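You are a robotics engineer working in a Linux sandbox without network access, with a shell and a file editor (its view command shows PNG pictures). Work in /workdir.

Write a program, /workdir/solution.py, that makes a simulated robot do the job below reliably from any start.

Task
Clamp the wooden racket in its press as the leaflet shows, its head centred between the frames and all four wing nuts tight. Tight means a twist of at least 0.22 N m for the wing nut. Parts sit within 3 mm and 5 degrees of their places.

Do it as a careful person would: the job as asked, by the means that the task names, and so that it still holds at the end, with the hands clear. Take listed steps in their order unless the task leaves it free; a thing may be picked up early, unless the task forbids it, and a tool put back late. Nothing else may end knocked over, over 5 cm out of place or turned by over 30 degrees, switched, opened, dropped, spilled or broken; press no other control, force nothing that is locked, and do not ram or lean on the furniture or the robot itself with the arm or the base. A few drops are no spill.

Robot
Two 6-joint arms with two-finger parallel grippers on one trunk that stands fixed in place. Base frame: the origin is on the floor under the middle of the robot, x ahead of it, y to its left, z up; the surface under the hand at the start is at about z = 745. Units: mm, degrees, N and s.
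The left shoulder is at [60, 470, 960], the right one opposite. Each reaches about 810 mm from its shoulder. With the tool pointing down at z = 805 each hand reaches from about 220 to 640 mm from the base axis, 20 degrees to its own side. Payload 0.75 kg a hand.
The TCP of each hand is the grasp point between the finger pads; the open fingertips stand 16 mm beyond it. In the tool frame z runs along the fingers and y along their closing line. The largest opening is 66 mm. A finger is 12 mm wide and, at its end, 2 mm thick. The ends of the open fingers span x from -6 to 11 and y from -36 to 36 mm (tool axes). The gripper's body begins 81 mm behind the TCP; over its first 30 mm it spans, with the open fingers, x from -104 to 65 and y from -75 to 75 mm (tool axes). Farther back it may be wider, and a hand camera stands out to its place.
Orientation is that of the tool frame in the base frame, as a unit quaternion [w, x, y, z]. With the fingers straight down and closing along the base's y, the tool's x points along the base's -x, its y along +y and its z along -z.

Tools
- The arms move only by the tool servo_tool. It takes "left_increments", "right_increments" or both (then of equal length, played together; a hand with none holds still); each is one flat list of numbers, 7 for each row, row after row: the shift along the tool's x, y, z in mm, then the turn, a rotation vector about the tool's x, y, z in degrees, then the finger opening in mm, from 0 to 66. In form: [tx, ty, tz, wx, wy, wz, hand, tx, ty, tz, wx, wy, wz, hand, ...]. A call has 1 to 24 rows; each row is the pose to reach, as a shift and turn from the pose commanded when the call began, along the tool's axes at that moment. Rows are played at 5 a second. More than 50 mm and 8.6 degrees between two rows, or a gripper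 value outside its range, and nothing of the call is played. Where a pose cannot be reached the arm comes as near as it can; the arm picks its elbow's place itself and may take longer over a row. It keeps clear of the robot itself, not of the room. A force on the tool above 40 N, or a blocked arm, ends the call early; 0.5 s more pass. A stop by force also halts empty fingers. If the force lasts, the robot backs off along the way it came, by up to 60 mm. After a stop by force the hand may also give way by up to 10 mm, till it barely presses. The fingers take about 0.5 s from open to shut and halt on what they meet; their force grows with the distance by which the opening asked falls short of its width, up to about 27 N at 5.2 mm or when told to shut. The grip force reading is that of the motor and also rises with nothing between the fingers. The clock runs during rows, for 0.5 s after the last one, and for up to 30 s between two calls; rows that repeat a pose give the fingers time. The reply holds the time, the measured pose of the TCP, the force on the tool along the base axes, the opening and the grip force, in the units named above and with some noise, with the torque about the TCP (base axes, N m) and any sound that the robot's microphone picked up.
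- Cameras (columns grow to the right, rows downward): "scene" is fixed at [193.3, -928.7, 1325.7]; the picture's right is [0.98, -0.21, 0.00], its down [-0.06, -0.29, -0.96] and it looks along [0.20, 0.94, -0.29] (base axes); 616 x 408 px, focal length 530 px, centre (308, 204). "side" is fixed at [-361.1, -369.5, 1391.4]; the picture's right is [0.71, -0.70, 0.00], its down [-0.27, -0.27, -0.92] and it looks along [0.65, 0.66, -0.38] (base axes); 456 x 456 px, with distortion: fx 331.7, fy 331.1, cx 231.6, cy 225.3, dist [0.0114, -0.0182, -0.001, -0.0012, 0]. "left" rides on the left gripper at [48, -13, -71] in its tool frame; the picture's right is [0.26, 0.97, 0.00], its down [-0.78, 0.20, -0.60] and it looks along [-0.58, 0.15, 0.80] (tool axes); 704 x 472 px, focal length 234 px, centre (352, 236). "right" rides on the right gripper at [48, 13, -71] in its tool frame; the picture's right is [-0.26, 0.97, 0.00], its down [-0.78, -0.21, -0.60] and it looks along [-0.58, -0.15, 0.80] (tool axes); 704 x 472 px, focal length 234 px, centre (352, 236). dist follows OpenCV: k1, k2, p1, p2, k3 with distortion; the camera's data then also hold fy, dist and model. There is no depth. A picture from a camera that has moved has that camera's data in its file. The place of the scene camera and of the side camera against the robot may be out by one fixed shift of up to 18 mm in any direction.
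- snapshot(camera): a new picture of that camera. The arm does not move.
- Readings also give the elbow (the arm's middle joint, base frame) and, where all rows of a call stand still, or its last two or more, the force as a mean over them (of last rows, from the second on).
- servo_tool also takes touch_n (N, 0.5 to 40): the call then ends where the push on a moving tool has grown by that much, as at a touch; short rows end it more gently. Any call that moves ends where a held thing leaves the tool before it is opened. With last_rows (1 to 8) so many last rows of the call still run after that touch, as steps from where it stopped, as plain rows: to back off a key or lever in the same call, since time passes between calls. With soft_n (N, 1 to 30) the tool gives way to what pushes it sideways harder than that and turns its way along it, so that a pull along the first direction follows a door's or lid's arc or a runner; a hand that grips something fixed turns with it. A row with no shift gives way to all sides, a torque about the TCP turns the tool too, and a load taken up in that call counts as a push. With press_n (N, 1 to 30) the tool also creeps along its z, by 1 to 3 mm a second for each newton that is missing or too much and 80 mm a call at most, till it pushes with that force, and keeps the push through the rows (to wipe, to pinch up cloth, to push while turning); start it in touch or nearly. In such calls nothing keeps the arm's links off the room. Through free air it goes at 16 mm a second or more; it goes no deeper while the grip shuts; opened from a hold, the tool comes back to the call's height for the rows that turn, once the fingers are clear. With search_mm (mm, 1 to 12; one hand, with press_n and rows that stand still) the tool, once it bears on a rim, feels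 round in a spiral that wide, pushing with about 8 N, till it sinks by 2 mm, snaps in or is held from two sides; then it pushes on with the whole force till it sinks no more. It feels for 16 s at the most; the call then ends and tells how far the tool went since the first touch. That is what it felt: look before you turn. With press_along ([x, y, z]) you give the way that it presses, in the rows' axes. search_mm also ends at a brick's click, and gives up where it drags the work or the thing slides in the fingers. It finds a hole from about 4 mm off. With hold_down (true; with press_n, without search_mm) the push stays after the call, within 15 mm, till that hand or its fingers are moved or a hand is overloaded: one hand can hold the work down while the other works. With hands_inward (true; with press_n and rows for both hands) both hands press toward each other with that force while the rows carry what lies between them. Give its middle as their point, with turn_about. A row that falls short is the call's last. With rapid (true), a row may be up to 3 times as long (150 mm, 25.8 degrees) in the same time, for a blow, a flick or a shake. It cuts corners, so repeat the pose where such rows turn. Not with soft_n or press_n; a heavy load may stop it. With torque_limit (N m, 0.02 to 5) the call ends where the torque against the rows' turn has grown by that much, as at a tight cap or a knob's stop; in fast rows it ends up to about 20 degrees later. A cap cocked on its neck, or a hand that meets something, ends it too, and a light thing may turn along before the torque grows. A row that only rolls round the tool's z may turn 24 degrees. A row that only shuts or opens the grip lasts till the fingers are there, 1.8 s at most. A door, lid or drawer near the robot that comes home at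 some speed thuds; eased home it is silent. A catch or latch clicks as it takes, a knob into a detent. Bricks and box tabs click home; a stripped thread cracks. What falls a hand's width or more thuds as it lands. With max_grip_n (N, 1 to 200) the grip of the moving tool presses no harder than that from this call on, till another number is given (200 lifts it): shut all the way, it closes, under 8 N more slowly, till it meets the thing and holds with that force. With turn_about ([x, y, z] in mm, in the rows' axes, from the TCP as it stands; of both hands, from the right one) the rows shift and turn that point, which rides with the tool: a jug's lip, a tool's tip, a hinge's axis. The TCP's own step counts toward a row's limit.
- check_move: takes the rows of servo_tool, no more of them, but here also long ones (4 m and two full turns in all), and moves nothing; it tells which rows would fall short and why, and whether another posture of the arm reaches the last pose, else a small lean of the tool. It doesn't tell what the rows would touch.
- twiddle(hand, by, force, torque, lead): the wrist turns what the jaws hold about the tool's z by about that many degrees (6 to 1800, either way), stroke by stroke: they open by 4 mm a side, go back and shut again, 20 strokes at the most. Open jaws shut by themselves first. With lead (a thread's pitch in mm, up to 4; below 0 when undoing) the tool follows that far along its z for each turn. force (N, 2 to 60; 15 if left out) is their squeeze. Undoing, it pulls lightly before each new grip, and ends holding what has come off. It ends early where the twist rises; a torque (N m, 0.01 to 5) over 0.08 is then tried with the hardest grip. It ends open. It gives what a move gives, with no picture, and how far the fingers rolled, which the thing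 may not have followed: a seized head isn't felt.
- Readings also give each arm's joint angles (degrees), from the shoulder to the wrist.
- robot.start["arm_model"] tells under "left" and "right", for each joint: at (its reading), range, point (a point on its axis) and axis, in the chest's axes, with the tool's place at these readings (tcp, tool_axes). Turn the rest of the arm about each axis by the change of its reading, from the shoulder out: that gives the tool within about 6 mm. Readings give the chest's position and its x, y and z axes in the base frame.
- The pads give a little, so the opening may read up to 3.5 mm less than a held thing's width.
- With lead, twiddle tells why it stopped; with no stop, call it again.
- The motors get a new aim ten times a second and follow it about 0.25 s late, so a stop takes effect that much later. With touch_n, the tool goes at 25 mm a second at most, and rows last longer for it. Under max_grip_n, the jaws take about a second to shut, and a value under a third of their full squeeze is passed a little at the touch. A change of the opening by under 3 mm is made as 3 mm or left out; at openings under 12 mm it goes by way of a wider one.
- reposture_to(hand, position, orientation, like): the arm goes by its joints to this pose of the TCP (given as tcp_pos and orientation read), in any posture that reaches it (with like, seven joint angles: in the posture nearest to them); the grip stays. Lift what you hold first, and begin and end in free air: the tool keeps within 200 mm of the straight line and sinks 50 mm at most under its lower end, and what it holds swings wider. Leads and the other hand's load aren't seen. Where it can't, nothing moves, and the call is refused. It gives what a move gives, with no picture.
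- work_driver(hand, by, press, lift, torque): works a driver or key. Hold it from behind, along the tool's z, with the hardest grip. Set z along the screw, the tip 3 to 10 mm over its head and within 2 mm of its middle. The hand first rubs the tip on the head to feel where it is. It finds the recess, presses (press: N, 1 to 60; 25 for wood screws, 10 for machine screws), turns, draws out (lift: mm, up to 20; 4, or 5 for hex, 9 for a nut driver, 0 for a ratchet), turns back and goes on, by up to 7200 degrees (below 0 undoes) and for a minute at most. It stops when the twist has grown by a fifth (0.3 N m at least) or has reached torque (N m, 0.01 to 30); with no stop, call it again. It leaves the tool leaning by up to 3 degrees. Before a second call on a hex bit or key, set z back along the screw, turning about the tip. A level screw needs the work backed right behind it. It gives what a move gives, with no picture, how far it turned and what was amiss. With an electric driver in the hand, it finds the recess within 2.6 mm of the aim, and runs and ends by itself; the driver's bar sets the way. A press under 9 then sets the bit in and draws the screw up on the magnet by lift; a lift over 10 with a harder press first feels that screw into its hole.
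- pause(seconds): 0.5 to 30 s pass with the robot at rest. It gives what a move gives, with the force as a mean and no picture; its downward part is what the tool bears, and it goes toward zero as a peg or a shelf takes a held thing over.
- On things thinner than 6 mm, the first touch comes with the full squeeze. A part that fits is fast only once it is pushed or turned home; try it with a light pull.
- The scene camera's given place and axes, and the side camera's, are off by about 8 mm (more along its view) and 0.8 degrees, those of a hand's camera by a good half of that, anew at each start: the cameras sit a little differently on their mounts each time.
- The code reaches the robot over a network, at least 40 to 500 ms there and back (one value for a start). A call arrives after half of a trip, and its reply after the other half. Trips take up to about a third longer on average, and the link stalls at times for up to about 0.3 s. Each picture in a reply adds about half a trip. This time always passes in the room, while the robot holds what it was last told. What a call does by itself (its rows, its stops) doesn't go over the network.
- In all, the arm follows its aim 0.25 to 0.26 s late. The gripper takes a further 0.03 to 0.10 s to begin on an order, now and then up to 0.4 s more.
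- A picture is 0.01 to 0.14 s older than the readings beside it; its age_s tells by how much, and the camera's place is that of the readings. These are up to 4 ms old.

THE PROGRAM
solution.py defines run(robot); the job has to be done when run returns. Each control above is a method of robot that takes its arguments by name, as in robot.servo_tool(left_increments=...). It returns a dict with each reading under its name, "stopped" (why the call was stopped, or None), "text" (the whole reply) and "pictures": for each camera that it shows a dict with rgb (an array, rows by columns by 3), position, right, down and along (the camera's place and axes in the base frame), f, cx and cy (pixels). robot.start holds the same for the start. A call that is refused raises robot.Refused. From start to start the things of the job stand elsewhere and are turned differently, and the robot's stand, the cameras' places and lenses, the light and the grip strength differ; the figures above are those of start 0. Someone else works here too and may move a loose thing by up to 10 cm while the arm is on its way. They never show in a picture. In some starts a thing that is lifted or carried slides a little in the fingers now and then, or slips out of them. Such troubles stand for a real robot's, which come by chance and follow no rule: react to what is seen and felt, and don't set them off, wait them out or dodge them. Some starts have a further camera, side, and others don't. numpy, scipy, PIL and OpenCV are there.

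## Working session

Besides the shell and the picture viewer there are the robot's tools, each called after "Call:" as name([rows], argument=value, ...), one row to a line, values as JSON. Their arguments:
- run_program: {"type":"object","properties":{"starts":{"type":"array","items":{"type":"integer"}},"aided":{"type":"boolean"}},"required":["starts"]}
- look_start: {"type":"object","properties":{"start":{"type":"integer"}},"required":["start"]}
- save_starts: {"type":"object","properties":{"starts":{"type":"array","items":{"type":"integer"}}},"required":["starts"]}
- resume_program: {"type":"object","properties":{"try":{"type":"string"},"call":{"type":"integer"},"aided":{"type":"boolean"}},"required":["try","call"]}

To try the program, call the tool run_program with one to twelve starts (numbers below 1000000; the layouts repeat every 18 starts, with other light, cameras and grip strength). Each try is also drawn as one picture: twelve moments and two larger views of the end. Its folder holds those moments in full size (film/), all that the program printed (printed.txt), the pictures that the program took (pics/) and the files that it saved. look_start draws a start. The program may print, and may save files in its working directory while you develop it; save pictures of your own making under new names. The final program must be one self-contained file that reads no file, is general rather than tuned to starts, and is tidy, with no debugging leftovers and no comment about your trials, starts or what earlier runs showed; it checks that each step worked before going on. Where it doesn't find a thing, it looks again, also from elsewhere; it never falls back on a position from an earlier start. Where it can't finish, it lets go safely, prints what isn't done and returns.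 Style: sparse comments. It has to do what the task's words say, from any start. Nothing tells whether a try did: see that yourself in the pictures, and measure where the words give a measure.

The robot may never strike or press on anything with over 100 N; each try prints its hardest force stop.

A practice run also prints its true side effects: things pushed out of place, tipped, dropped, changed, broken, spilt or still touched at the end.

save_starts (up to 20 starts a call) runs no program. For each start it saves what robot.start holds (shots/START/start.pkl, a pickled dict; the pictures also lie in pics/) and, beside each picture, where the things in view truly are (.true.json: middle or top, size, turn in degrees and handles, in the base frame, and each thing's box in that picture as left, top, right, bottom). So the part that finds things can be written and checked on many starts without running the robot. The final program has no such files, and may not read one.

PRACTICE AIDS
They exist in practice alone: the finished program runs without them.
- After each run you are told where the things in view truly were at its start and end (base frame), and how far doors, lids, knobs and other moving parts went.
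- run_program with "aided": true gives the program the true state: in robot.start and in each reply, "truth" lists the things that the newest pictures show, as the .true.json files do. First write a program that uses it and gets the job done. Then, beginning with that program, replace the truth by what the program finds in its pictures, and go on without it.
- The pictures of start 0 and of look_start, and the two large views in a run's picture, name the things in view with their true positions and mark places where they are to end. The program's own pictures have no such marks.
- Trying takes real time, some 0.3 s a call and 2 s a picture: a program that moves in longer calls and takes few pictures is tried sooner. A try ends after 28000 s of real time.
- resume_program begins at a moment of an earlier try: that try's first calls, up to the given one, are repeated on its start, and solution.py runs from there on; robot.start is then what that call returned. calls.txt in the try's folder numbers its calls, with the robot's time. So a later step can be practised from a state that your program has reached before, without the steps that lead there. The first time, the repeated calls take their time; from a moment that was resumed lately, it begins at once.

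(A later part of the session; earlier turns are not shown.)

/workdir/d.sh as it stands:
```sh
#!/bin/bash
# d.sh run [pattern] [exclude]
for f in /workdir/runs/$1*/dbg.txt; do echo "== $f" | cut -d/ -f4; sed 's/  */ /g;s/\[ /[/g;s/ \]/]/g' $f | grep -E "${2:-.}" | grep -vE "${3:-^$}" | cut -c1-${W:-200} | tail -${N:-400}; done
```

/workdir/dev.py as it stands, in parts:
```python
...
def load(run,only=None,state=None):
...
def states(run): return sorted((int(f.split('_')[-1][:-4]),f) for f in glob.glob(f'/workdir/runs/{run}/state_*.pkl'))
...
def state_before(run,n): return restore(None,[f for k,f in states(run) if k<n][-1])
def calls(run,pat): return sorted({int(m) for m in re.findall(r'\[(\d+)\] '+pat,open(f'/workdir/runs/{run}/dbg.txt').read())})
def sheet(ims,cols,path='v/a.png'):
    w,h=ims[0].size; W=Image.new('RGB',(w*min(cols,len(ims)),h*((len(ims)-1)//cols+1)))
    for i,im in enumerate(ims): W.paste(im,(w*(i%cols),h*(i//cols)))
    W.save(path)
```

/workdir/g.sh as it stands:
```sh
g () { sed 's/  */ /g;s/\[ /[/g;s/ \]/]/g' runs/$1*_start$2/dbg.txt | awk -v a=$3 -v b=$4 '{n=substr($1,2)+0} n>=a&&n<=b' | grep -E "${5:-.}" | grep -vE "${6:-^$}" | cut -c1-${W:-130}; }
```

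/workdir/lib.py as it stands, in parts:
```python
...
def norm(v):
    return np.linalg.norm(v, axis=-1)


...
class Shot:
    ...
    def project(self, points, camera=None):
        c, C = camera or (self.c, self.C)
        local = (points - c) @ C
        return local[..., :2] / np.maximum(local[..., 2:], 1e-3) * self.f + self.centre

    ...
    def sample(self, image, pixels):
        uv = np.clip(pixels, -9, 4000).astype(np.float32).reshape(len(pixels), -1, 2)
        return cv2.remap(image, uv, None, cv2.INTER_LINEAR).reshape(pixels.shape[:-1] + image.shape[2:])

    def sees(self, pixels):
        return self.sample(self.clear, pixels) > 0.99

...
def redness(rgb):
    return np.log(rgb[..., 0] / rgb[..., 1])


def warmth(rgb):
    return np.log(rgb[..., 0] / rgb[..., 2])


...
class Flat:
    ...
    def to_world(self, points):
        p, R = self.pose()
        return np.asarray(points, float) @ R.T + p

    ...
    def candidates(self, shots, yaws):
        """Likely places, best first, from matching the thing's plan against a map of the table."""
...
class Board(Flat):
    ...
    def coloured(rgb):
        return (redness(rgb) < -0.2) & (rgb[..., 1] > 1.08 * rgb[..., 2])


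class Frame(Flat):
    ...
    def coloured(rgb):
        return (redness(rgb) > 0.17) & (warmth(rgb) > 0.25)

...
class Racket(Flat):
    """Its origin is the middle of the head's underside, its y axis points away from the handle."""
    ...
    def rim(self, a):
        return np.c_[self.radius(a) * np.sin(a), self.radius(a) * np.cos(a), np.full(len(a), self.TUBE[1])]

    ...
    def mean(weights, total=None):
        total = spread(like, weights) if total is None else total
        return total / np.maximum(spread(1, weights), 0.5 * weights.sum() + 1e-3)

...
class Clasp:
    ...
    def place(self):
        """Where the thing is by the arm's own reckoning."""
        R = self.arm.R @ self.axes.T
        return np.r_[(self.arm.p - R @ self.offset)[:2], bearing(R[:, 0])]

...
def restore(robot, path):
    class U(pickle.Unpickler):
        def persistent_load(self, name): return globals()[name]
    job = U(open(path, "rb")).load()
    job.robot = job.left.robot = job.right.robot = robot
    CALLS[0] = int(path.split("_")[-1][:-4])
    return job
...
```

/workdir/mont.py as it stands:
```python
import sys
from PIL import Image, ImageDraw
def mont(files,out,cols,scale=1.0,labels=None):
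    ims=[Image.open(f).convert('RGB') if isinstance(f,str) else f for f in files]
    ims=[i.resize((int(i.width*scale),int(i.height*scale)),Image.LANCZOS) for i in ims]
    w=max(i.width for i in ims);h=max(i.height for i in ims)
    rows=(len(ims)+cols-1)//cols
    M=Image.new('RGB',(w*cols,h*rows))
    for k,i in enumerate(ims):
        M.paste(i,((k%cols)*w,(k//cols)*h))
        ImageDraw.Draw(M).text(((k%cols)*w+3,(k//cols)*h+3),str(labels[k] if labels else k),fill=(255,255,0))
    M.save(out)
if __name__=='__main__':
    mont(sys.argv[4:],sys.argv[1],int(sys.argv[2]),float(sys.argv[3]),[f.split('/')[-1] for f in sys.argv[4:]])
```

Call:
run_program(starts=[36,38,40,41,42,45,48,49,52,53,55,57])

```text
start 36: the program ran to its end; ended at 2090 s after 1181 calls; force stops 0; side effects: none; picture: runs/041_start36/film.png
truly, at the start (base frame, mm): studded press frame middle [531.0, 320.0, 768.0], turned -90.0 degrees; wooden racket middle [381.0, 436.0, 756.0], turned -90.0 degrees; top press frame middle [630.0, 680.0, 759.0], turned -89.0 degrees; black spacer middle [511.0, 23.0, 750.0], turned -54.0 degrees; steel washer middle [376.0, 42.0, 763.0], turned 87.0 degrees; black spacer middle [328.0, 27.0, 759.0], turned 45.0 degrees; steel washer middle [372.0, -14.0, 763.0], turned 87.0 degrees; black spacer middle [505.0, -34.0, 750.0], turned -88.0 degrees; steel washer middle [369.0, -69.0, 763.0], turned 87.0 degrees; black spacer middle [532.0, -111.0, 750.0], turned -14.0 degrees; steel washer middle [366.0, -125.0, 763.0], turned 87.0 degrees; wing nut middle [433.0, 39.0, 764.0], turned 177.0 degrees; wing nut middle [430.0, -17.0, 764.0], turned 177.0 degrees; wing nut middle [427.0, -73.0, 764.0], turned 177.0 degrees;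 wing nut middle [443.0, -137.0, 761.0], turned -76.0 degrees; fittings board middle [371.0, -41.0, 753.0], turned -93.0 degrees
truly, at the end (base frame, mm): studded press frame middle [542.0, 324.0, 768.0], turned -93.0 degrees; wooden racket middle [530.0, 119.0, 760.0], turned -93.0 degrees; top press frame middle [541.0, 325.0, 780.0], turned -93.0 degrees; black spacer middle [450.0, 447.0, 760.0], turned -48.0 degrees; steel washer middle [646.0, 437.0, 777.0], turned 98.0 degrees; black spacer middle [646.0, 436.0, 760.0], turned 99.0 degrees; steel washer middle [450.0, 447.0, 777.0], turned 172.0 degrees; black spacer middle [612.0, 202.0, 760.0], turned -40.0 degrees; steel washer middle [612.0, 202.0, 777.0], turned -121.0 degrees; black spacer middle [458.0, 210.0, 760.0], turned 37.0 degrees; steel washer middle [458.0, 211.0, 777.0], turned 122.0 degrees; wing nut middle [646.0, 436.0, 788.0], turned 108.0 degrees; wing nut middle [450.0, 447.0, 788.0], turned 9.0 degrees; wing nut middle [612.0, 202.0, 789.0], turned 7.0 degrees; wing nut middle [459.0, 210.0, 789.0], turned -116.0 degrees; white butt cap middle [521.0, -489.0, 760.0], turned -90.0 degrees

start 38: the program ran to its end; ended at 2508 s after 1340 calls; force stops 0; side effects: none; picture: runs/041_start38/film.png
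truly, at the start (base frame, mm): studded press frame middle [510.0, 258.0, 768.0], turned -91.0 degrees; wooden racket middle [362.0, 376.0, 756.0], turned -91.0 degrees; top press frame middle [698.0, 599.0, 759.0], turned -80.0 degrees; black spacer middle [319.0, -179.0, 759.0], turned -130.0 degrees; steel washer middle [357.0, -9.0, 763.0], turned 91.0 degrees; black spacer middle [485.0, -100.0, 750.0], turned -60.0 degrees; steel washer middle [358.0, -65.0, 763.0], turned 91.0 degrees; black spacer middle [487.0, -20.0, 750.0], turned 152.0 degrees; steel washer middle [360.0, -121.0, 763.0], turned 91.0 degrees; black spacer middle [522.0, -143.0, 750.0], turned -120.0 degrees; steel washer middle [361.0, -177.0, 763.0], turned 91.0 degrees; wing nut middle [418.0, -22.0, 761.0], turned 145.0 degrees; wing nut middle [416.0, -64.0, 764.0], turned -179.0 degrees; wing nut middle [418.0, -120.0, 764.0], turned -179.0 degrees; wing nut middle [419.0, -176.0, 764.0], turned -179.0 degrees; fittings board middle [359.0, -93.0, 753.0], turned -89.0 degrees
truly, at the end (base frame, mm): studded press frame middle [509.0, 264.0, 768.0], turned -91.0 degrees; wooden racket middle [506.0, 58.0, 760.0], turned -91.0 degrees; top press frame middle [508.0, 265.0, 780.0], turned -91.0 degrees; steel washer middle [609.0, 379.0, 777.0], turned -178.0 degrees; steel washer middle [413.0, 384.0, 777.0], turned 177.0 degrees; steel washer middle [582.0, 145.0, 777.0], turned 139.0 degrees; steel washer middle [429.0, 148.0, 777.0], turned 141.0 degrees; wing nut middle [583.0, 144.0, 789.0], turned 14.0 degrees; wing nut middle [609.0, 380.0, 788.0], turned -62.0 degrees; wing nut middle [413.0, 384.0, 788.0], turned -1.0 degrees; wing nut middle [429.0, 148.0, 789.0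], turned 63.0 degrees; red scrap tray middle [541.0, -425.0, 759.0], turned -90.0 degrees; fittings board middle [354.0, -91.0, 753.0], turned -89.0 degrees

start 40: the program ran to its end; ended at 2536 s after 1412 calls; force stops 0; side effects: none; picture: runs/041_start40/film.png
truly, at the start (base frame, mm): studded press frame middle [481.0, 209.0, 768.0], turned -91.0 degrees; wooden racket middle [333.0, 327.0, 756.0], turned -91.0 degrees; top press frame middle [633.0, 547.0, 759.0], turned -114.0 degrees; black spacer middle [284.0, -79.0, 759.0], turned 46.0 degrees; steel washer middle [326.0, -61.0, 763.0], turned 90.0 degrees; black spacer middle [427.0, -219.0, 755.0], turned -98.0 degrees; steel washer middle [326.0, -117.0, 763.0], turned 90.0 degrees; black spacer middle [427.0, -115.0, 754.0], turned -79.0 degrees; steel washer middle [326.0, -173.0, 763.0], turned 90.0 degrees; black spacer middle [278.0, -117.0, 759.0], turned 7.0 degrees; steel washer middle [326.0, -229.0, 763.0], turned 90.0 degrees; wing nut middle [369.0, -58.0, 761.0], turned -101.0 degrees; wing nut middle [384.0, -117.0, 764.0], turned -180.0 degrees; wing nut middle [384.0, -173.0, 764.0], turned -180.0 degrees; wing nut middle [384.0, -229.0, 764.0], turned -180.0 degrees; fittings board middle [326.0, -145.0, 753.0], turned -90.0 degrees
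truly, at the end (base frame, mm): studded press frame middle [480.0, 210.0, 768.0], turned -93.0 degrees; wooden racket middle [471.0, 5.0, 760.0], turned -93.0 degrees; top press frame middle [479.0, 211.0, 780.0], turned -93.0 degrees; steel washer middle [583.0, 324.0, 777.0], turned 169.0 degrees; steel washer middle [388.0, 333.0, 777.0], turned 120.0 degrees; steel washer middle [552.0, 89.0, 777.0], turned -11.0 degrees; steel washer middle [397.0, 97.0, 777.0], turned 116.0 degrees; wing nut middle [388.0, 333.0, 788.0], turned -20.0 degrees; wing nut middle [584.0, 323.0, 788.0], turned -75.0 degrees; wing nut middle [551.0, 89.0, 789.0], turned 21.0 degrees; wing nut middle [398.0, 96.0, 789.0], turned 55.0 degrees; red scrap tray middle [491.0, -475.0, 759.0], turned -90.0 degrees; white butt cap middle [471.0, -589.0, 760.0], turned -90.0 degrees; fittings board middle [325.0, -147.0, 753.0], turned -90.0 degrees

start 41: the program ran to its end; ended at 2634 s after 1312 calls; force stops 0; side effects: none; picture: runs/041_start41/film.png
truly, at the start (base frame, mm): studded press frame middle [471.0, 313.0, 768.0], turned -91.0 degrees; wooden racket middle [324.0, 432.0, 756.0], turned -91.0 degrees; top press frame middle [571.0, 635.0, 759.0], turned -90.0 degrees; black spacer middle [290.0, 29.0, 759.0], turned 3.0 degrees; steel washer middle [326.0, 39.0, 763.0], turned 90.0 degrees; black spacer middle [462.0, 15.0, 750.0], turned -136.0 degrees; steel washer middle [326.0, -17.0, 763.0], turned 90.0 degrees; black spacer middle [279.0, -15.0, 759.0], turned -156.0 degrees; steel washer middle [326.0, -73.0, 763.0], turned 90.0 degrees; black spacer middle [467.0, -45.0, 750.0], turned 99.0 degrees; steel washer middle [326.0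, -129.0, 763.0], turned 90.0 degrees; wing nut middle [406.0, 33.0, 761.0], turned -133.0 degrees; wing nut middle [402.0, -27.0, 761.0], turned 113.0 degrees; wing nut middle [384.0, -73.0, 764.0], turned -180.0 degrees; wing nut middle [384.0, -129.0, 764.0], turned -180.0 degrees; fittings board middle [326.0, -45.0, 753.0], turned -90.0 degrees
truly, at the end (base frame, mm): studded press frame middle [469.0, 319.0, 768.0], turned -94.0 degrees; wooden racket middle [452.0, 115.0, 760.0], turned -94.0 degrees; top press frame middle [468.0, 320.0, 780.0], turned -94.0 degrees; black spacer middle [576.0, 429.0, 760.0], turned 24.0 degrees; steel washer middle [575.0, 430.0, 777.0], turned 171.0 degrees; black spacer middle [537.0, 196.0, 760.0], turned -127.0 degrees; steel washer middle [380.0, 444.0, 777.0], turned 169.0 degrees; black spacer middle [380.0, 443.0, 760.0], turned -108.0 degrees; steel washer middle [537.0, 196.0, 777.0], turned 142.0 degrees; black spacer middle [383.0, 207.0, 760.0], turned 85.0 degrees; steel washer middle [383.0, 208.0, 777.0], turned 92.0 degrees; wing nut middle [380.0, 444.0, 788.0], turned -9.0 degrees; wing nut middle [384.0, 207.0, 789.0], turned -121.0 degrees; wing nut middle [576.0, 429.0, 788.0], turned -68.0 degrees; wing nut middle [537.0, 195.0, 789.0], turned 9.0 degrees; red scrap tray middle [491.0, -375.0, 759.0], turned -90.0 degrees

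start 42: the program ran to its end; ended at 2093 s after 1118 calls; force stops 0; side effects: none; picture: runs/041_start42/film.png
truly, at the start (base frame, mm): studded press frame middle [431.0, 370.0, 768.0], turned -90.0 degrees; wooden racket middle [281.0, 486.0, 756.0], turned -90.0 degrees; top press frame middle [571.0, 723.0, 759.0], turned -76.0 degrees; black spacer middle [420.0, -32.0, 750.0], turned -38.0 degrees; steel washer middle [276.0, 89.0, 763.0], turned 90.0 degrees; black spacer middle [408.0, 91.0, 750.0], turned -43.0 degrees; steel washer middle [276.0, 33.0, 763.0], turned 90.0 degrees; black spacer middle [223.0, -41.0, 759.0], turned 34.0 degrees; steel washer middle [276.0, -23.0, 763.0], turned 90.0 degrees; black spacer middle [421.0, -73.0, 750.0], turned 7.0 degrees; steel washer middle [276.0, -79.0, 763.0], turned 90.0 degrees; wing nut middle [334.0, 89.0, 764.0], turned -180.0 degrees; wing nut middle [334.0, 33.0, 764.0], turned -180.0 degrees; wing nut middle [346.0, -17.0, 761.0], turned -180.0 degrees; wing nut middle [352.0, -76.0, 761.0], turned 95.0 degrees; fittings board middle [276.0, 5.0, 753.0], turned -90.0 degrees
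truly, at the end (base frame, mm): studded press frame middle [433.0, 382.0, 768.0], turned -96.0 degrees; wooden racket middle [411.0, 177.0, 760.0], turned -96.0 degrees; top press frame middle [433.0, 381.0, 780.0], turned -96.0 degrees; black spacer middle [497.0, 256.0, 760.0], turned -12.0 degrees; steel washer middle [542.0, 489.0, 777.0], turned 176.0 degrees; black spacer middle [543.0, 488.0, 760.0], turned 12.0 degrees; steel washer middle [348.0, 510.0, 777.0], turned 178.0 degrees; steel washer middle [496.0, 257.0, 777.0], turned 147.0 degrees; black spacer middle [344.0, 272.0, 760.0], turned -18.0 degrees; steel washer middle [343.0, 273.0, 777.0], turned 136.0 degrees; wing nut middle [543.0, 488.0, 788.0], turned 120.0 degrees; wing nut middle [348.0, 509.0, 788.0], turned 180.0 degrees; wing nut middle [496.0, 256.0, 789.0], turned 10.0 degrees; wing nut middle [343.0, 273.0, 789.0], turned -114.0 degrees; white butt cap middle [421.0, -439.0, 760.0], turned -90.0 degrees; red scrap tray middle [441.0, -325.0, 759.0], turned -90.0 degrees

start 45: the program ran to its end; ended at 2883 s after 1491 calls; force stops 0; side effects: none; picture: runs/041_start45/film.png
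truly, at the start (base frame, mm): studded press frame middle [524.0, 266.0, 768.0], turned -89.0 degrees; wooden racket middle [372.0, 380.0, 756.0], turned -89.0 degrees; top press frame middle [638.0, 607.0, 759.0], turned -80.0 degrees; black spacer middle [475.0, -22.0, 755.0], turned 124.0 degrees; steel washer middle [373.0, -21.0, 763.0], turned 95.0 degrees; black spacer middle [318.0, -64.0, 759.0], turned 109.0 degrees; steel washer middle [378.0, -77.0, 763.0], turned 95.0 degrees; black spacer middle [518.0, -38.0, 750.0], turned 86.0 degrees; steel washer middle [383.0, -133.0, 763.0], turned 95.0 degrees; black spacer middle [328.0, -194.0, 759.0], turned 95.0 degrees; steel washer middle [388.0, -189.0, 763.0], turned 95.0 degrees; wing nut middle [431.0, -16.0, 764.0], turned -175.0 degrees; wing nut middle [444.0, -74.0, 761.0], turned 56.0 degrees; wing nut middle [441.0, -128.0, 764.0], turned -175.0 degrees; wing nut middle [465.0, -176.0, 761.0], turned -47.0 degrees; fittings board middle [381.0, -105.0, 753.0], turned -85.0 degrees
truly, at the end (base frame, mm): studded press frame middle [516.0, 269.0, 768.0], turned -91.0 degrees; wooden racket middle [513.0, 64.0, 760.0], turned -91.0 degrees; top press frame middle [516.0, 269.0, 780.0], turned -91.0 degrees; steel washer middle [616.0, 386.0, 777.0], turned 128.0 degrees; steel washer middle [420.0, 388.0, 777.0], turned 165.0 degrees; steel washer middle [591.0, 149.0, 777.0], turned 6.0 degrees; steel washer middle [436.0, 153.0, 777.0], turned 139.0 degrees; wing nut middle [616.0, 385.0, 788.0], turned -62.0 degrees; wing nut middle [591.0, 149.0, 789.0], turned -160.0 degrees; wing nut middle [420.0, 388.0, 788.0], turned -179.0 degrees; wing nut middle [437.0, 152.0, 789.0], turned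 -108.0 degrees; red scrap tray middle [541.0, -425.0, 759.0], turned -90.0 degrees; white butt cap middle [521.0, -539.0, 760.0], turned -90.0 degrees; fittings board middle [379.0, -104.0, 753.0], turned -85.0 degrees

start 48: the program ran to its end; ended at 2815 s after 1428 calls; force stops 0; side effects: none; picture: runs/041_start48/film.png
truly, at the start (base frame, mm): studded press frame middle [531.0, 270.0, 768.0], turned -90.0 degrees; wooden racket middle [381.0, 386.0, 756.0], turned -90.0 degrees; top press frame middle [651.0, 590.0, 759.0], turned -96.0 degrees; black spacer middle [316.0, -11.0, 759.0], turned 90.0 degrees; steel washer middle [376.0, -11.0, 763.0], turned 90.0 degrees; black spacer middle [480.0, -38.0, 754.0], turned -162.0 degrees; steel washer middle [376.0, -67.0, 763.0], turned 90.0 degrees; black spacer middle [534.0, -161.0, 750.0], turned 143.0 degrees; steel washer middle [376.0, -123.0, 763.0], turned 90.0 degrees; black spacer middle [316.0, -179.0, 759.0], turned 90.0 degrees; steel washer middle [376.0, -179.0, 763.0], turned 90.0 degrees; wing nut middle [434.0, -11.0, 764.0], turned -180.0 degrees; wing nut middle [434.0, -67.0, 764.0], turned -180.0 degrees; wing nut middle [421.0, -101.0, 761.0], turned -10.0 degrees; wing nut middle [434.0, -179.0, 764.0], turned -180.0 degrees; fittings board middle [376.0, -95.0, 753.0], turned -90.0 degrees
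truly, at the end (base frame, mm): studded press frame middle [532.0, 265.0, 768.0], turned -92.0 degrees; wooden racket middle [523.0, 60.0, 760.0], turned -93.0 degrees; top press frame middle [531.0, 266.0, 780.0], turned -92.0 degrees; black spacer middle [634.0, 379.0, 760.0], turned 139.0 degrees; steel washer middle [633.0, 380.0, 777.0], turned 171.0 degrees; black spacer middle [605.0, 144.0, 760.0], turned -47.0 degrees; steel washer middle [438.0, 387.0, 777.0], turned -168.0 degrees; black spacer middle [451.0, 149.0, 760.0], turned -166.0 degrees; steel washer middle [604.0, 145.0, 777.0], turned 54.0 degrees; black spacer middle [439.0, 386.0, 760.0], turned 150.0 degrees; steel washer middle [450.0, 151.0, 777.0], turned 125.0 degrees; wing nut middle [634.0, 379.0, 788.0], turned -65.0 degrees; wing nut middle [438.0, 386.0, 788.0], turned -178.0 degrees; wing nut middle [451.0, 150.0, 789.0], turned -113.0 degrees; wing nut middle [605.0, 144.0, 789.0], turned 23.0 degrees; red scrap tray middle [541.0, -425.0, 759.0], turned -90.0 degrees

start 49: the program ran to its end; ended at 2473 s after 1358 calls; force stops 0; side effects: none; picture: runs/041_start49/film.png
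truly, at the start (base frame, mm): studded press frame middle [458.0, 218.0, 768.0], turned -89.0 degrees; wooden racket middle [307.0, 333.0, 756.0], turned -89.0 degrees; top press frame middle [597.0, 540.0, 759.0], turned -74.0 degrees; black spacer middle [427.0, -66.0, 755.0], turned 15.0 degrees; steel washer middle [326.0, -61.0, 763.0], turned 90.0 degrees; black spacer middle [480.0, -94.0, 750.0], turned 161.0 degrees; steel washer middle [326.0, -117.0, 763.0], turned 90.0 degrees; black spacer middle [281.0, -130.0, 759.0], turned -175.0 degrees; steel washer middle [326.0, -173.0, 763.0], turned 90.0 degrees; black spacer middle [475.0, -148.0, 750.0], turned 176.0 degrees; steel washer middle [326.0, -229.0, 763.0], turned 90.0 degrees; wing nut middle [384.0, -61.0, 764.0], turned -180.0 degrees; wing nut middle [375.0, -135.0, 761.0], turned -126.0 degrees; wing nut middle [384.0, -173.0, 764.0], turned -180.0 degrees; wing nut middle [376.0, -238.0, 761.0], turned -89.0 degrees; fittings board middle [326.0, -145.0, 753.0], turned -90.0 degrees
truly, at the end (base frame, mm): studded press frame middle [458.0, 220.0, 768.0], turned -92.0 degrees; wooden racket middle [448.0, 15.0, 760.0], turned -92.0 degrees; top press frame middle [457.0, 221.0, 780.0], turned -92.0 degrees; black spacer middle [377.0, 104.0, 760.0], turned 52.0 degrees; steel washer middle [560.0, 335.0, 777.0], turned 178.0 degrees; black spacer middle [363.0, 341.0, 760.0], turned 139.0 degrees; steel washer middle [363.0, 341.0, 777.0], turned 125.0 degrees; black spacer middle [560.0, 335.0, 760.0], turned -122.0 degrees; steel washer middle [530.0, 99.0, 777.0], turned 146.0 degrees; black spacer middle [530.0, 99.0, 760.0], turned 140.0 degrees; steel washer middle [376.0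, 105.0, 777.0], turned 124.0 degrees; wing nut middle [560.0, 334.0, 788.0], turned -78.0 degrees; wing nut middle [530.0, 99.0, 789.0], turned 11.0 degrees; wing nut middle [364.0, 341.0, 788.0], turned -12.0 degrees; wing nut middle [377.0, 105.0, 789.0], turned 56.0 degrees; red scrap tray middle [491.0, -475.0, 759.0], turned -90.0 degrees

start 52: the program ran to its end; ended at 2654 s after 1349 calls; force stops 0; side effects: none; picture: runs/041_start52/film.png
truly, at the start (base frame, mm): studded press frame middle [531.0, 220.0, 768.0], turned -90.0 degrees; wooden racket middle [381.0, 336.0, 756.0], turned -90.0 degrees; top press frame middle [663.0, 570.0, 759.0], turned -97.0 degrees; black spacer middle [515.0, -144.0, 750.0], turned 127.0 degrees; steel washer middle [377.0, -73.0, 763.0], turned 87.0 degrees; black spacer middle [472.0, -185.0, 755.0], turned 78.0 degrees; steel washer middle [374.0, -129.0, 763.0], turned 87.0 degrees; black spacer middle [318.0, -80.0, 759.0], turned -132.0 degrees; steel washer middle [371.0, -185.0, 763.0], turned 87.0 degrees; black spacer middle [519.0, -65.0, 750.0], turned -114.0 degrees; steel washer middle [368.0, -241.0, 763.0], turned 87.0 degrees; wing nut middle [435.0, -77.0, 764.0], turned 177.0 degrees; wing nut middle [432.0, -132.0, 764.0], turned 177.0 degrees; wing nut middle [429.0, -188.0, 764.0], turned 177.0 degrees; wing nut middle [426.0, -244.0, 764.0], turned 177.0 degrees; fittings board middle [372.0, -157.0, 753.0], turned -93.0 degrees
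truly, at the end (base frame, mm): studded press frame middle [528.0, 228.0, 768.0], turned -93.0 degrees; wooden racket middle [518.0, 22.0, 760.0], turned -93.0 degrees; top press frame middle [527.0, 229.0, 780.0], turned -93.0 degrees; black spacer middle [600.0, 106.0, 760.0], turned 157.0 degrees; steel washer middle [631.0, 341.0, 777.0], turned 178.0 degrees; black spacer middle [446.0, 114.0, 760.0], turned -180.0 degrees; steel washer middle [435.0, 351.0, 777.0], turned 125.0 degrees; black spacer middle [631.0, 341.0, 760.0], turned -87.0 degrees; steel washer middle [599.0, 107.0, 777.0], turned 130.0 degrees; black spacer middle [436.0, 351.0, 760.0], turned -65.0 degrees; steel washer middle [446.0, 114.0, 777.0], turned 99.0 degrees; wing nut middle [632.0, 341.0, 788.0], turned -64.0 degrees; wing nut middle [436.0, 350.0, 788.0], turned 5.0 degrees; wing nut middle [599.0, 106.0, 789.0], turned 23.0 degrees; wing nut middle [446.0, 113.0, 789.0], turned 69.0 degrees; red scrap tray middle [541.0, -475.0, 759.0], turned -90.0 degrees

start 53: the program ran to its end; ended at 2792 s after 1358 calls; force stops 1, the hardest at 40 N; side effects: none; picture: runs/041_start53/film.png
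truly, at the start (base frame, mm): studded press frame middle [520.0, 214.0, 768.0], turned -89.0 degrees; wooden racket middle [369.0, 328.0, 756.0], turned -89.0 degrees; top press frame middle [683.0, 524.0, 759.0], turned -76.0 degrees; black spacer middle [512.0, -161.0, 750.0], turned -23.0 degrees; steel washer middle [376.0, -61.0, 763.0], turned 90.0 degrees; black spacer middle [318.0, -140.0, 759.0], turned 62.0 degrees; steel washer middle [376.0, -117.0, 763.0], turned 90.0 degrees; black spacer middle [323.0, -213.0, 759.0], turned 75.0 degrees; steel washer middle [376.0, -173.0, 763.0], turned 90.0 degrees; black spacer middle [512.0, -119.0, 750.0], turned 90.0 degrees; steel washer middle [376.0, -229.0, 763.0], turned 90.0 degrees; wing nut middle [424.0, -80.0, 761.0], turned 0.0 degrees; wing nut middle [425.0, -134.0, 761.0], turned 108.0 degrees; wing nut middle [434.0, -173.0, 764.0], turned 180.0 degrees; wing nut middle [434.0, -229.0, 764.0], turned 180.0 degrees; fittings board middle [376.0, -145.0, 753.0], turned -90.0 degrees
truly, at the end (base frame, mm): studded press frame middle [517.0, 217.0, 768.0], turned -93.0 degrees; wooden racket middle [509.0, 13.0, 760.0], turned -92.0 degrees; top press frame middle [517.0, 219.0, 780.0], turned -92.0 degrees; black spacer middle [434.0, 102.0, 760.0], turned 27.0 degrees; steel washer middle [619.0, 331.0, 777.0], turned -180.0 degrees; black spacer middle [619.0, 331.0, 760.0], turned 105.0 degrees; steel washer middle [424.0, 340.0, 777.0], turned 121.0 degrees; black spacer middle [424.0, 339.0, 760.0], turned 131.0 degrees; steel washer middle [588.0, 96.0, 777.0], turned 135.0 degrees; black spacer middle [589.0, 96.0, 760.0], turned 57.0 degrees; steel washer middle [434.0, 103.0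, 777.0], turned 127.0 degrees; wing nut middle [424.0, 340.0, 788.0], turned -179.0 degrees; wing nut middle [434.0, 103.0, 789.0], turned -111.0 degrees; wing nut middle [620.0, 331.0, 788.0], turned -66.0 degrees; wing nut middle [588.0, 96.0, 789.0], turned 16.0 degrees; red scrap tray middle [541.0, -475.0, 759.0], turned -90.0 degrees

start 55: the program ran to its end; ended at 2622 s after 1396 calls; force stops 0; side effects: none; picture: runs/041_start55/film.png
truly, at the start (base frame, mm): studded press frame middle [535.0, 168.0, 768.0], turned -89.0 degrees; wooden racket middle [382.0, 280.0, 756.0], turned -89.0 degrees; top press frame middle [700.0, 502.0, 759.0], turned -101.0 degrees; black spacer middle [319.0, -149.0, 759.0], turned -166.0 degrees; steel washer middle [376.0, -111.0, 763.0], turned 90.0 degrees; black spacer middle [500.0, -238.0, 750.0], turned 159.0 degrees; steel washer middle [376.0, -167.0, 763.0], turned 90.0 degrees; black spacer middle [316.0, -223.0, 759.0], turned 90.0 degrees; steel washer middle [376.0, -223.0, 763.0], turned 90.0 degrees; black spacer middle [333.0, -286.0, 759.0], turned 111.0 degrees; steel washer middle [376.0, -279.0, 763.0], turned 90.0 degrees; wing nut middle [434.0, -111.0, 764.0], turned -180.0 degrees; wing nut middle [434.0, -167.0, 764.0], turned 180.0 degrees; wing nut middle [442.0, -215.0, 761.0], turned 171.0 degrees; wing nut middle [434.0, -279.0, 764.0], turned 180.0 degrees; fittings board middle [376.0, -195.0, 753.0], turned -90.0 degrees
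truly, at the end (base frame, mm): studded press frame middle [542.0, 167.0, 768.0], turned -92.0 degrees; wooden racket middle [535.0, -38.0, 760.0], turned -92.0 degrees; top press frame middle [540.0, 168.0, 780.0], turned -92.0 degrees; black spacer middle [645.0, 281.0, 760.0], turned -114.0 degrees; steel washer middle [643.0, 281.0, 777.0], turned 158.0 degrees; black spacer middle [460.0, 53.0, 760.0], turned -158.0 degrees; steel washer middle [448.0, 289.0, 777.0], turned 91.0 degrees; black spacer middle [449.0, 289.0, 760.0], turned 135.0 degrees; steel washer middle [614.0, 47.0, 777.0], turned -157.0 degrees; black spacer middle [614.0, 47.0, 760.0], turned -171.0 degrees; steel washer middle [459.0, 53.0, 777.0], turned 66.0 degrees; wing nut middle [644.0, 281.0, 788.0], turned -77.0 degrees; wing nut middle [448.0, 289.0, 788.0], turned 9.0 degrees; wing nut middle [460.0, 52.0, 789.0], turned -120.0 degrees; wing nut middle [614.0, 46.0, 789.0], turned -4.0 degrees; fittings board middle [369.0, -201.0, 753.0], turned -91.0 degrees

start 57: the program ran to its end; ended at 2875 s after 1505 calls; force stops 0; side effects: none; picture: runs/041_start57/film.png
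truly, at the start (base frame, mm): studded press frame middle [470.0, 164.0, 768.0], turned -91.0 degrees; wooden racket middle [322.0, 283.0, 756.0], turned -91.0 degrees; top press frame middle [601.0, 472.0, 759.0], turned -99.0 degrees; black spacer middle [285.0, -167.0, 759.0], turned -18.0 degrees; steel washer middle [331.0, -127.0, 763.0], turned 93.0 degrees; black spacer middle [426.0, -128.0, 759.0], turned 64.0 degrees; steel washer middle [334.0, -183.0, 763.0], turned 93.0 degrees; black spacer middle [281.0, -268.0, 759.0], turned 124.0 degrees; steel washer middle [337.0, -239.0, 763.0], turned 93.0 degrees; black spacer middle [477.0, -181.0, 750.0], turned 49.0 degrees; steel washer middle [340.0, -295.0, 763.0], turned 93.0 degrees; wing nut middle [389.0, -124.0, 764.0], turned -177.0 degrees; wing nut middle [392.0, -180.0, 764.0], turned -177.0 degrees; wing nut middle [395.0, -236.0, 764.0], turned -177.0 degrees; wing nut middle [398.0, -292.0, 764.0], turned -177.0 degrees; fittings board middle [336.0, -211.0, 753.0], turned -87.0 degrees
truly, at the end (base frame, mm): studded press frame middle [471.0, 165.0, 768.0], turned -92.0 degrees; wooden racket middle [464.0, -40.0, 760.0], turned -92.0 degrees; top press frame middle [470.0, 166.0, 780.0], turned -92.0 degrees; black spacer middle [574.0, 279.0, 760.0], turned 17.0 degrees; steel washer middle [573.0, 280.0, 777.0], turned 161.0 degrees; black spacer middle [377.0, 286.0, 760.0], turned 119.0 degrees; steel washer middle [377.0, 286.0, 777.0], turned 102.0 degrees; black spacer middle [390.0, 50.0, 760.0], turned 141.0 degrees; steel washer middle [543.0, 45.0, 777.0], turned -125.0 degrees; black spacer middle [544.0, 44.0, 760.0], turned 90.0 degrees; steel washer middle [390.0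, 50.0, 777.0], turned 85.0 degrees; wing nut middle [573.0, 279.0, 788.0], turned -71.0 degrees; wing nut middle [377.0, 286.0, 788.0], turned -10.0 degrees; wing nut middle [544.0, 44.0, 789.0], turned 4.0 degrees; wing nut middle [390.0, 49.0, 789.0], turned 60.0 degrees; fittings board middle [335.0, -210.0, 753.0], turned -88.0 degrees
```

```bash
cd /workdir; N=30 W=170 ./d.sh 041 'TROUBLE|TEXT' ; cat tw.py; python3 tw.py 041; ls runs/041_start36 | grep -v state
```

```text
041_start36
041_start38
[147] TEXT servo_tool stopped in row 4 (right hand): the held thing left the tool; the commanded pose is now the measured one
[147] TROUBLE slip_on the right arm was stopped: stopped in row 4 (right hand): the held thing left the tool; the commanded pose is now the measured one
[282] TROUBLE fit_racket something is in the way of the racket
[786] TEXT servo_tool stopped in row 5 (right hand): the held thing left the tool; the commanded pose is now the measured one
[786] TROUBLE start_nut the right arm was stopped: stopped in row 5 (right hand): the held thing left the tool; the commanded pose is now the measured one
041_start40
041_start41
[774] TROUBLE start_nut the wing nut has turned in the fingers
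041_start42
[193] TEXT servo_tool stopped in row 5 (left hand): the held thing left the tool; the commanded pose is now the measured one
[193] TROUBLE fit_racket the left arm was stopped: stopped in row 5 (left hand): the held thing left the tool; the commanded pose is now the measured one
041_start45
[650] TROUBLE start_nut the wing nut has turned in the fingers
[827] TEXT servo_tool stopped in row 2 (left hand): the held thing left the tool; the commanded pose is now the measured one
[877] TEXT servo_tool stopped in row 15 (right hand): the held thing left the tool; the commanded pose is now the measured one
[877] TROUBLE start_nut the right arm was stopped: stopped in row 15 (right hand): the held thing left the tool; the commanded pose is now the measured one
041_start48
[827] TEXT servo_tool stopped in row 3 (left hand): the held thing left the tool; the commanded pose is now the measured one
041_start49
[812] TEXT servo_tool stopped in row 2 (left hand): the held thing left the tool; the commanded pose is now the measured one
041_start52
041_start53
[1275] TEXT servo_tool stopped in row 1 (left hand): the force on the tool passed its limit at 40 N (the readings are from after the stop); the commanded pose is now the 
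041_start55
041_start57
[276] TROUBLE fit_racket the racket was not found
[288] TROUBLE fit_racket the racket was not found
[791] TROUBLE start_nut the wing nut has turned in the fingers
[986] TEXT servo_tool stopped in row 2 (left hand): the held thing left the tool; the commanded pose is now the measured one
import re,sys,glob,numpy as np
for f in sorted(glob.glob(f'/workdir/runs/{sys.argv[1]}*/dbg.txt')):
    L=[re.sub(r' +',' ',l.strip()) for l in open(f)]
    st=[float(l.split('] ')[2].split()[0]) for l in L if '] stroke' in l]
    if not st: continue
    out=[];cur=[]
    for l in L:
        if '] wind' in l: cur.append([float(x) for x in l.split()[2:5]])
        if 'CHECKPOINT' in l and 'tighten' in l:
            c=np.array(cur); cur=[]
            out.append('%d:%.2f/%.0f'%(len(c),c[-1,1],c[-1,2]))
    print(f.split('/')[3][4:],'free %.2f..%.2f..%.2f'%tuple(np.percentile(st,[10,50,90])),*out)
start36 free 0.01..0.05..0.08 25:0.35/13 20:0.35/13 24:0.34/14 26:0.35/12 7:0.57/14 6:0.35/13 8:0.43/13 9:0.41/13
start38 free 0.01..0.04..0.07 29:0.36/13 36:0.37/14 24:0.34/14 31:0.38/14 6:0.62/14 6:0.55/13 13:0.44/14 8:0.39/14
start40 free 0.01..0.04..0.08 33:0.36/14 25:0.38/13 22:0.35/14 66:0.37/20 12:0.55/14 14:0.45/14 9:0.41/12 12:0.33/14
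start41 free 0.01..0.04..0.08 33:0.36/13 54:0.34/13 36:0.35/13 21:0.39/13 6:0.51/13 6:0.54/13 7:0.48/14 8:0.43/13
start42 free -0.02..0.04..0.08 24:0.35/14 42:0.37/14 34:0.39/14 28:0.37/14 6:0.50/14 17:0.35/14 7:0.43/14 9:0.42/14
start45 free 0.02..0.04..0.08 63:0.34/13 19:0.41/14 23:0.40/14 58:0.36/13 12:0.51/14 12:0.44/14 14:0.53/14 10:0.46/13
start48 free 0.01..0.04..0.10 36:0.37/13 52:0.37/13 26:0.38/14 45:0.36/13 13:0.71/14 7:0.76/14 10:0.43/13 14:0.37/14
start49 free -0.00..0.05..0.08 33:0.35/13 24:0.41/14 38:0.40/14 25:0.37/13 10:0.51/13 12:0.43/14 8:0.48/14 8:0.41/13
start52 free 0.01..0.05..0.08 30:0.39/13 32:0.33/14 27:0.36/14 19:0.34/13 7:0.66/14 6:0.49/13 7:0.49/14 10:0.38/14
start53 free 0.03..0.05..0.07 33:0.36/13 23:0.38/14 32:0.35/14 24:0.39/14 6:0.53/14 7:0.48/14 11:0.46/14 9:0.41/14
start55 free 0.01..0.06..0.08 25:0.42/13 28:0.39/13 32:0.36/14 32:0.34/13 13:0.65/14 7:0.51/14 12:0.45/14 18:0.36/14
start57 free 0.01..0.05..0.08 25:0.34/13 37:0.33/14 20:0.38/13 34:0.36/13 6:0.50/13 6:0.53/13 10:0.59/13 7:0.40/13
calls.txt
dbg.txt
film
film.png
log.pkl
pics
printed.txt
solution.py
```

```bash
cd /workdir && . ./g.sh; echo S53; W=150 g 041 53 1255 1300 . 'track'; echo S57; W=150 g 041 57 255 312 . ; echo S38; W=150 g 041 38 272 300 . 'track|cand'; echo S42;  W=150 g 041 42 185 225 . 'track|cand'
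```

```text
S53
[1255] wind 94.37 0.10 13.30 [431.34 268.6 794.52]
[1256] wind 91.29 0.06 13.30 [431.35 268.59 794.52]
[1258] wind 65.04 0.21 13.70 [431.54 268.88 794.23]
[1259] wind 63.03 0.37 13.70 [431.74 268.99 794.23]
[1260] wind 61.70 0.48 14.00 [431.84 269.09 794.23]
[1263] CHECKPOINT 23 tighten clock 2602.90 cpu 65.32
[1267] wing nut [1.99 2.12 0.] 0.40
[1267] wing nut [-1.27 5.12 0.] 0.48
[1267] sighted [1.02 6.72 -4.84] 3.99
[1275] TEXT servo_tool stopped in row 1 (left hand): the force on the tool passed its limit at 40 N (the readings are from after the stop); the comman
[1276] wind -13.40 0.04 13.30 [419.55 505.38 793.29]
[1277] wind -16.53 0.06 13.30 [419.52 505.21 793.37]
[1278] wind -18.20 0.13 13.30 [419.46 505.17 793.39]
[1279] wind -22.27 0.09 13.30 [419.32 505.22 793.37]
[1280] wind -24.16 0.15 13.30 [419.25 505.07 793.39]
[1281] wind -28.20 0.12 13.30 [419.31 505.13 793.35]
[1282] wind -30.22 0.13 13.30 [419.35 504.99 793.38]
[1283] wind -33.56 0.14 13.70 [419.55 504.87 793.39]
[1284] wind -36.54 0.18 13.70 [419.61 504.53 793.46]
[1285] wind -37.67 0.39 14.00 [419.75 504.38 793.38]
[1286] wind -40.75 0.46 14.00 [419.82 504.21 793.36]
[1289] CHECKPOINT 24 tighten clock 2644.80 cpu 65.71
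[1293] wing nut [-6.57 0.54 0.] 0.66
[1293] wing nut [-6.61 -0.43 0.] 0.67
[1293] sighted [-6.48 0.52 -0.94] 0.49
[1298] wind 40.36 0.07 13.30 [584.82 262.4 795.76]
[1299] wind 37.17 0.05 13.30 [584.91 262.42 795.74]
[1300] wind 33.72 0.04 13.30 [584.91 262.43 795.63]
S57
[255] onto spacer 3 0 [-0.09 -0.58 3.38] [0.26 -0.22 -6.15]
[257] held spacer 16.60 [0.54] [-0.14 0.43 -0.13]
[263] spacer [2.1 -2.32 0.] 0.56
[263] spacer [1.92 -1.49 0.] 0.62
[263] sighted [1.93 -2.24 -0.8] 0.47
[263] CHECKPOINT 4 slip_on clock 485.90 cpu 20.85
[266] track Frame [460.44 160.6 -1.64] [1.04 -0.46 -0.15] 0.98 [0.08 0.09 0.06]
[268] candidate Racket [584. 472. -2.2] 0.32
[268] track Racket [588.92 459.14 -6.45] [4.92 -12.86 -4.24] 0.17 [1. 0.89 1.97]
[274] candidate Racket [592. 476. -2.2] 0.31
[274] track Racket [588.06 470.65 -9.95] [-3.94 -5.35 -7.74] 0.08 [1.21 1.42 2.34]
[276] candidate Racket [592. 476. -2.2] 0.33
[276] track Racket [586.87 464.01 -8.66] [-5.13 -11.99 -6.45] 0.09 [0.94 1.14 1.84]
[276] TROUBLE fit_racket the racket was not found
[278] track Frame [460.3 160.56 -1.64] [-0.13 -0.04 -0.] 0.97 [0.08 0.09 0.06]
[280] candidate Racket [584. 472. -14.2] 0.33
[280] track Racket [590.42 459.25 -11.26] [6.42 -12.75 2.94] 0.15 [1.01 0.91 1.92]
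[284] candidate Racket [584. 464. -2.2] 0.30
[284] track Racket [589.23 458.39 -6.75] [5.23 -5.61 -4.54] 0.13 [1.14 1.37 2.01]
[286] candidate Racket [592. 476. -2.2] 0.30
[286] track Racket [589.04 471.23 -9.83] [-2.96 -4.77 -7.62] 0.12 [1.12 1.33 2.17]
[288] candidate Racket [588. 476. -2.2] 0.32
[288] track Racket [574.98 460.39 -0.54] [-13.02 -15.61 1.67] 0.15 [1.39 0.85 2.61]
[288] TROUBLE fit_racket the racket was not found
[290] track Frame [460.39 160.47 -1.64] [0.08 -0.09 -0.01] 0.97 [0.08 0.09 0.06]
[292] candidate Racket [316. 488. -2.2] 0.37
[292] track Racket [316.62 489.09 -2.49] [0.62 1.09 -0.29] 0.80 [0.1 0.23 0.3]
[294] track Racket [316.13 487.09 -3.45] [-0.48 -2.01 -0.96] 0.42 [0.13 0.26 0.34]
[294] shaft 220 [460.96 180.46 -1.64] 33 0
[297] unmoved racket [0.08 0. 0.]
[300] candidate Racket [316. 484. 0.55] 0.30
[300] candidate Racket [584. 472. -11.45] 0.30
[300] track Racket [316.51 488.82 -2.21] [0.51 4.82 -2.76] 0.69 [0.1 0.23 0.31]
[309] clasp racket [-0.42 0.6 1.32] 6.20 [-0.61 0.36 0.26]
S38
[274] together [0.73 0.8] [0.08 0.02 -0.35 -0.06 -0.04 -1.1] (615 462)
[274] REL [510.43 255.24 -0.84] racket [2.43 -0.28 0.53]
[274] racket [2.43 -0.32 0.53] [0.23 1.36 0.38]
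[274] shaft 156 [510.43 255.24 -0.84] 3 0
[282] TROUBLE fit_racket something is in the way of the racket
[290] settle racket [512.52 254.73 -0.32] [12.07 -0.29 -0.24] [0.86 0.86 0.86 0.86 0.86 0.86]
[294] together [0.7 0.77] [0.24 -0.02 -0.73 -0.22 -0. -0.98] (591 455)
[294] REL [510.54 255.17 -0.85] racket [2.47 -0.22 0.57]
[294] racket [2.47 -0.26 0.57] [0.49 0.19 0.04]
[294] shaft 156 [510.54 255.17 -0.85] 3 0
S42
[185] shaft 220 [422.5 364.64 -0.99] 24 0
[188] unmoved racket [0.58 0. 0.]
[192] clasp racket [0.68 -0.42 -0.32] 6.50 [0.43 0.45 0.12]
[193] TEXT servo_tool stopped in row 5 (left hand): the held thing left the tool; the commanded pose is now the measured one
[193] TROUBLE fit_racket the left arm was stopped: stopped in row 5 (left hand): the held thing left the tool; the commanded pose is now the measured 
[201] settle racket [281.14 686.12 0.32] [1.63 -0.18 -0.15] [0.91 0.9 0.9 0.9 0.9 0.9]
[208] shaft 220 [422.56 364.49 -0.99] 21 0
[211] unmoved racket [0.75 0. 0.]
[215] clasp racket [-0.79 -0.49 0.02] 6.20 [-0.59 0.18 -0.03]
```

```bash
cd /workdir && python3 - <<'EOF'
from dev import *
job,shots=load('041_start57/',only=[268,270,292,297])
ims=[]
b=state_before('041_start57',270).bench
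print(b.racket.place, job.left.cast)
for n,s in shots.items():
    m=Racket.coloured(s.rgb+4)
    ims.append(Image.fromarray(s.raw).resize((528,354)))
    if n in (268,292): ims.append(Image.fromarray(np.uint8(m*255)).convert('RGB').resize((528,354)))
    b.racket.place=np.array([316.5,488.8,-2.3])
    uv=s.project(b.racket.to_world(b.racket.rim(np.radians(np.arange(0,360,3.))))); c=s.sample(s.rgb,uv)[s.sees(uv)]+4
    if len(c): print(n,np.percentile(redness(c),[10,50,90]),np.percentile(warmth(c),[10,50,90]))
sheet(ims,2)
EOF
grep -h "candidate Racket" runs/04[01]*/dbg.txt runs/038*/dbg.txt | awk '{print $NF}' | sort -n | awk '{a[NR]=$1} END{for(i=1;i<=NR;i+=int(NR/15))printf "%s ",a[i]}'
```

```text
[316.83 488.67  -2.2 ] [1.22 1.14 1.05]
268 [0.05 0.14 0.69] [0.3  0.46 0.84]
270 [0.02 0.09 0.49] [0.21 0.33 0.61]
292 [0.1  0.16 0.73] [0.34 0.48 0.92]
0.30 0.31 0.31 0.32 0.34 0.39 0.43 0.46 0.48 0.52 0.53 0.54 0.54 0.55 0.56 0.58 0.59 0.67 
```

View /workdir/v/a.png

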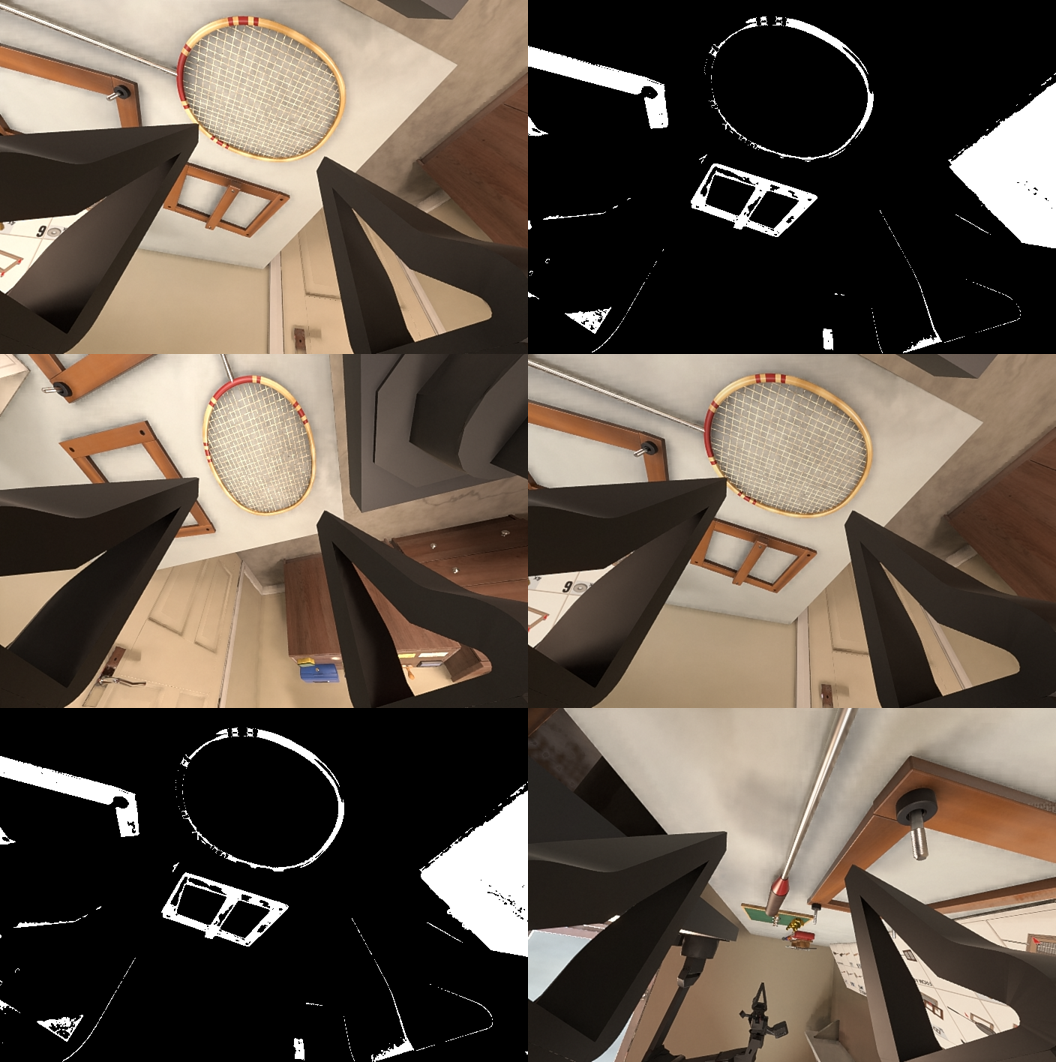

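```bash
cd /workdir && cat > an38.py <<'EOF'
from dev import *
import os
lib.VERBOSE=False
defs={'old':lambda rgb:(np.abs(redness(rgb)-0.27)<0.16)&(warmth(rgb)>0.4),
      'a':lambda rgb:(redness(rgb)>0.04)&(warmth(rgb)>0.3),
      'b':lambda rgb:(redness(rgb)>0.07)&(warmth(rgb)>0.36),
      'c':lambda rgb:(redness(rgb)>0.0)&(warmth(rgb)>0.24)}
def one(r):
    ns=calls(r,'track Racket')
    if len(states(r))<6: return []
    n5=states(r)[4][0]
    ns=[ns[0],n5+5]
    job,shots=load(r+'/',only=range(ns[0]-1,ns[0]+1)); job2,sh2=load(r+'/',only=range(n5+3,n5+7))
    b=restore(None,states(r)[0][1]).bench; rk=b.racket; true=rk.place.copy(); out=[]
    for s in list(shots.values())[-1:]+list(sh2.values())[-1:]:
        uv=s.project(rk.to_world(rk.rim(np.radians(np.arange(0,360,10.)))))
        if s.sees(uv).mean()<0.7: continue
        row=[]
        for k,f in defs.items():
            Racket.coloured=staticmethod(f); got=[]
            lib.dbg=lambda *a: got.append((a[2],a[3]))
            rk.candidates([s],true[2]+rk.turns)
            t=[sc for p,sc in got if norm((p-true)[:2])<12]; o=[sc for p,sc in got if norm((p-true)[:2])>=12]
            row+=[max(t,default=0),max(o,default=0)]
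        out.append(row)
    return out
from multiprocessing import Pool
runs=sorted(os.path.basename(r) for r in glob.glob('runs/038_*')+glob.glob('runs/04[01]_*'))
A=np.array(sum(Pool(2).map(one,runs),[])); print(len(A))
for i,k in enumerate(defs): print(k,np.percentile(A[:,2*i],[0,3,10,50]).round(2),'false',np.percentile(A[:,2*i+1],[50,90,100]).round(2),'true first',(A[:,2*i]>A[:,2*i+1]).mean().round(2))
EOF
time python3 an38.py
```

```text
66
old [0.   0.37 0.41 0.53] false [0.   0.32 0.34] true first 0.98
a [0.64 0.68 0.7  0.77] false [0.32 0.4  0.42] true first 1.0
b [0.52 0.61 0.64 0.71] false [0.33 0.4  0.42] true first 1.0
c [0.71 0.72 0.74 0.8 ] false [0.32 0.39 0.41] true first 1.0
real	0m19.714s
user	0m33.756s
sys	0m1.471s
```

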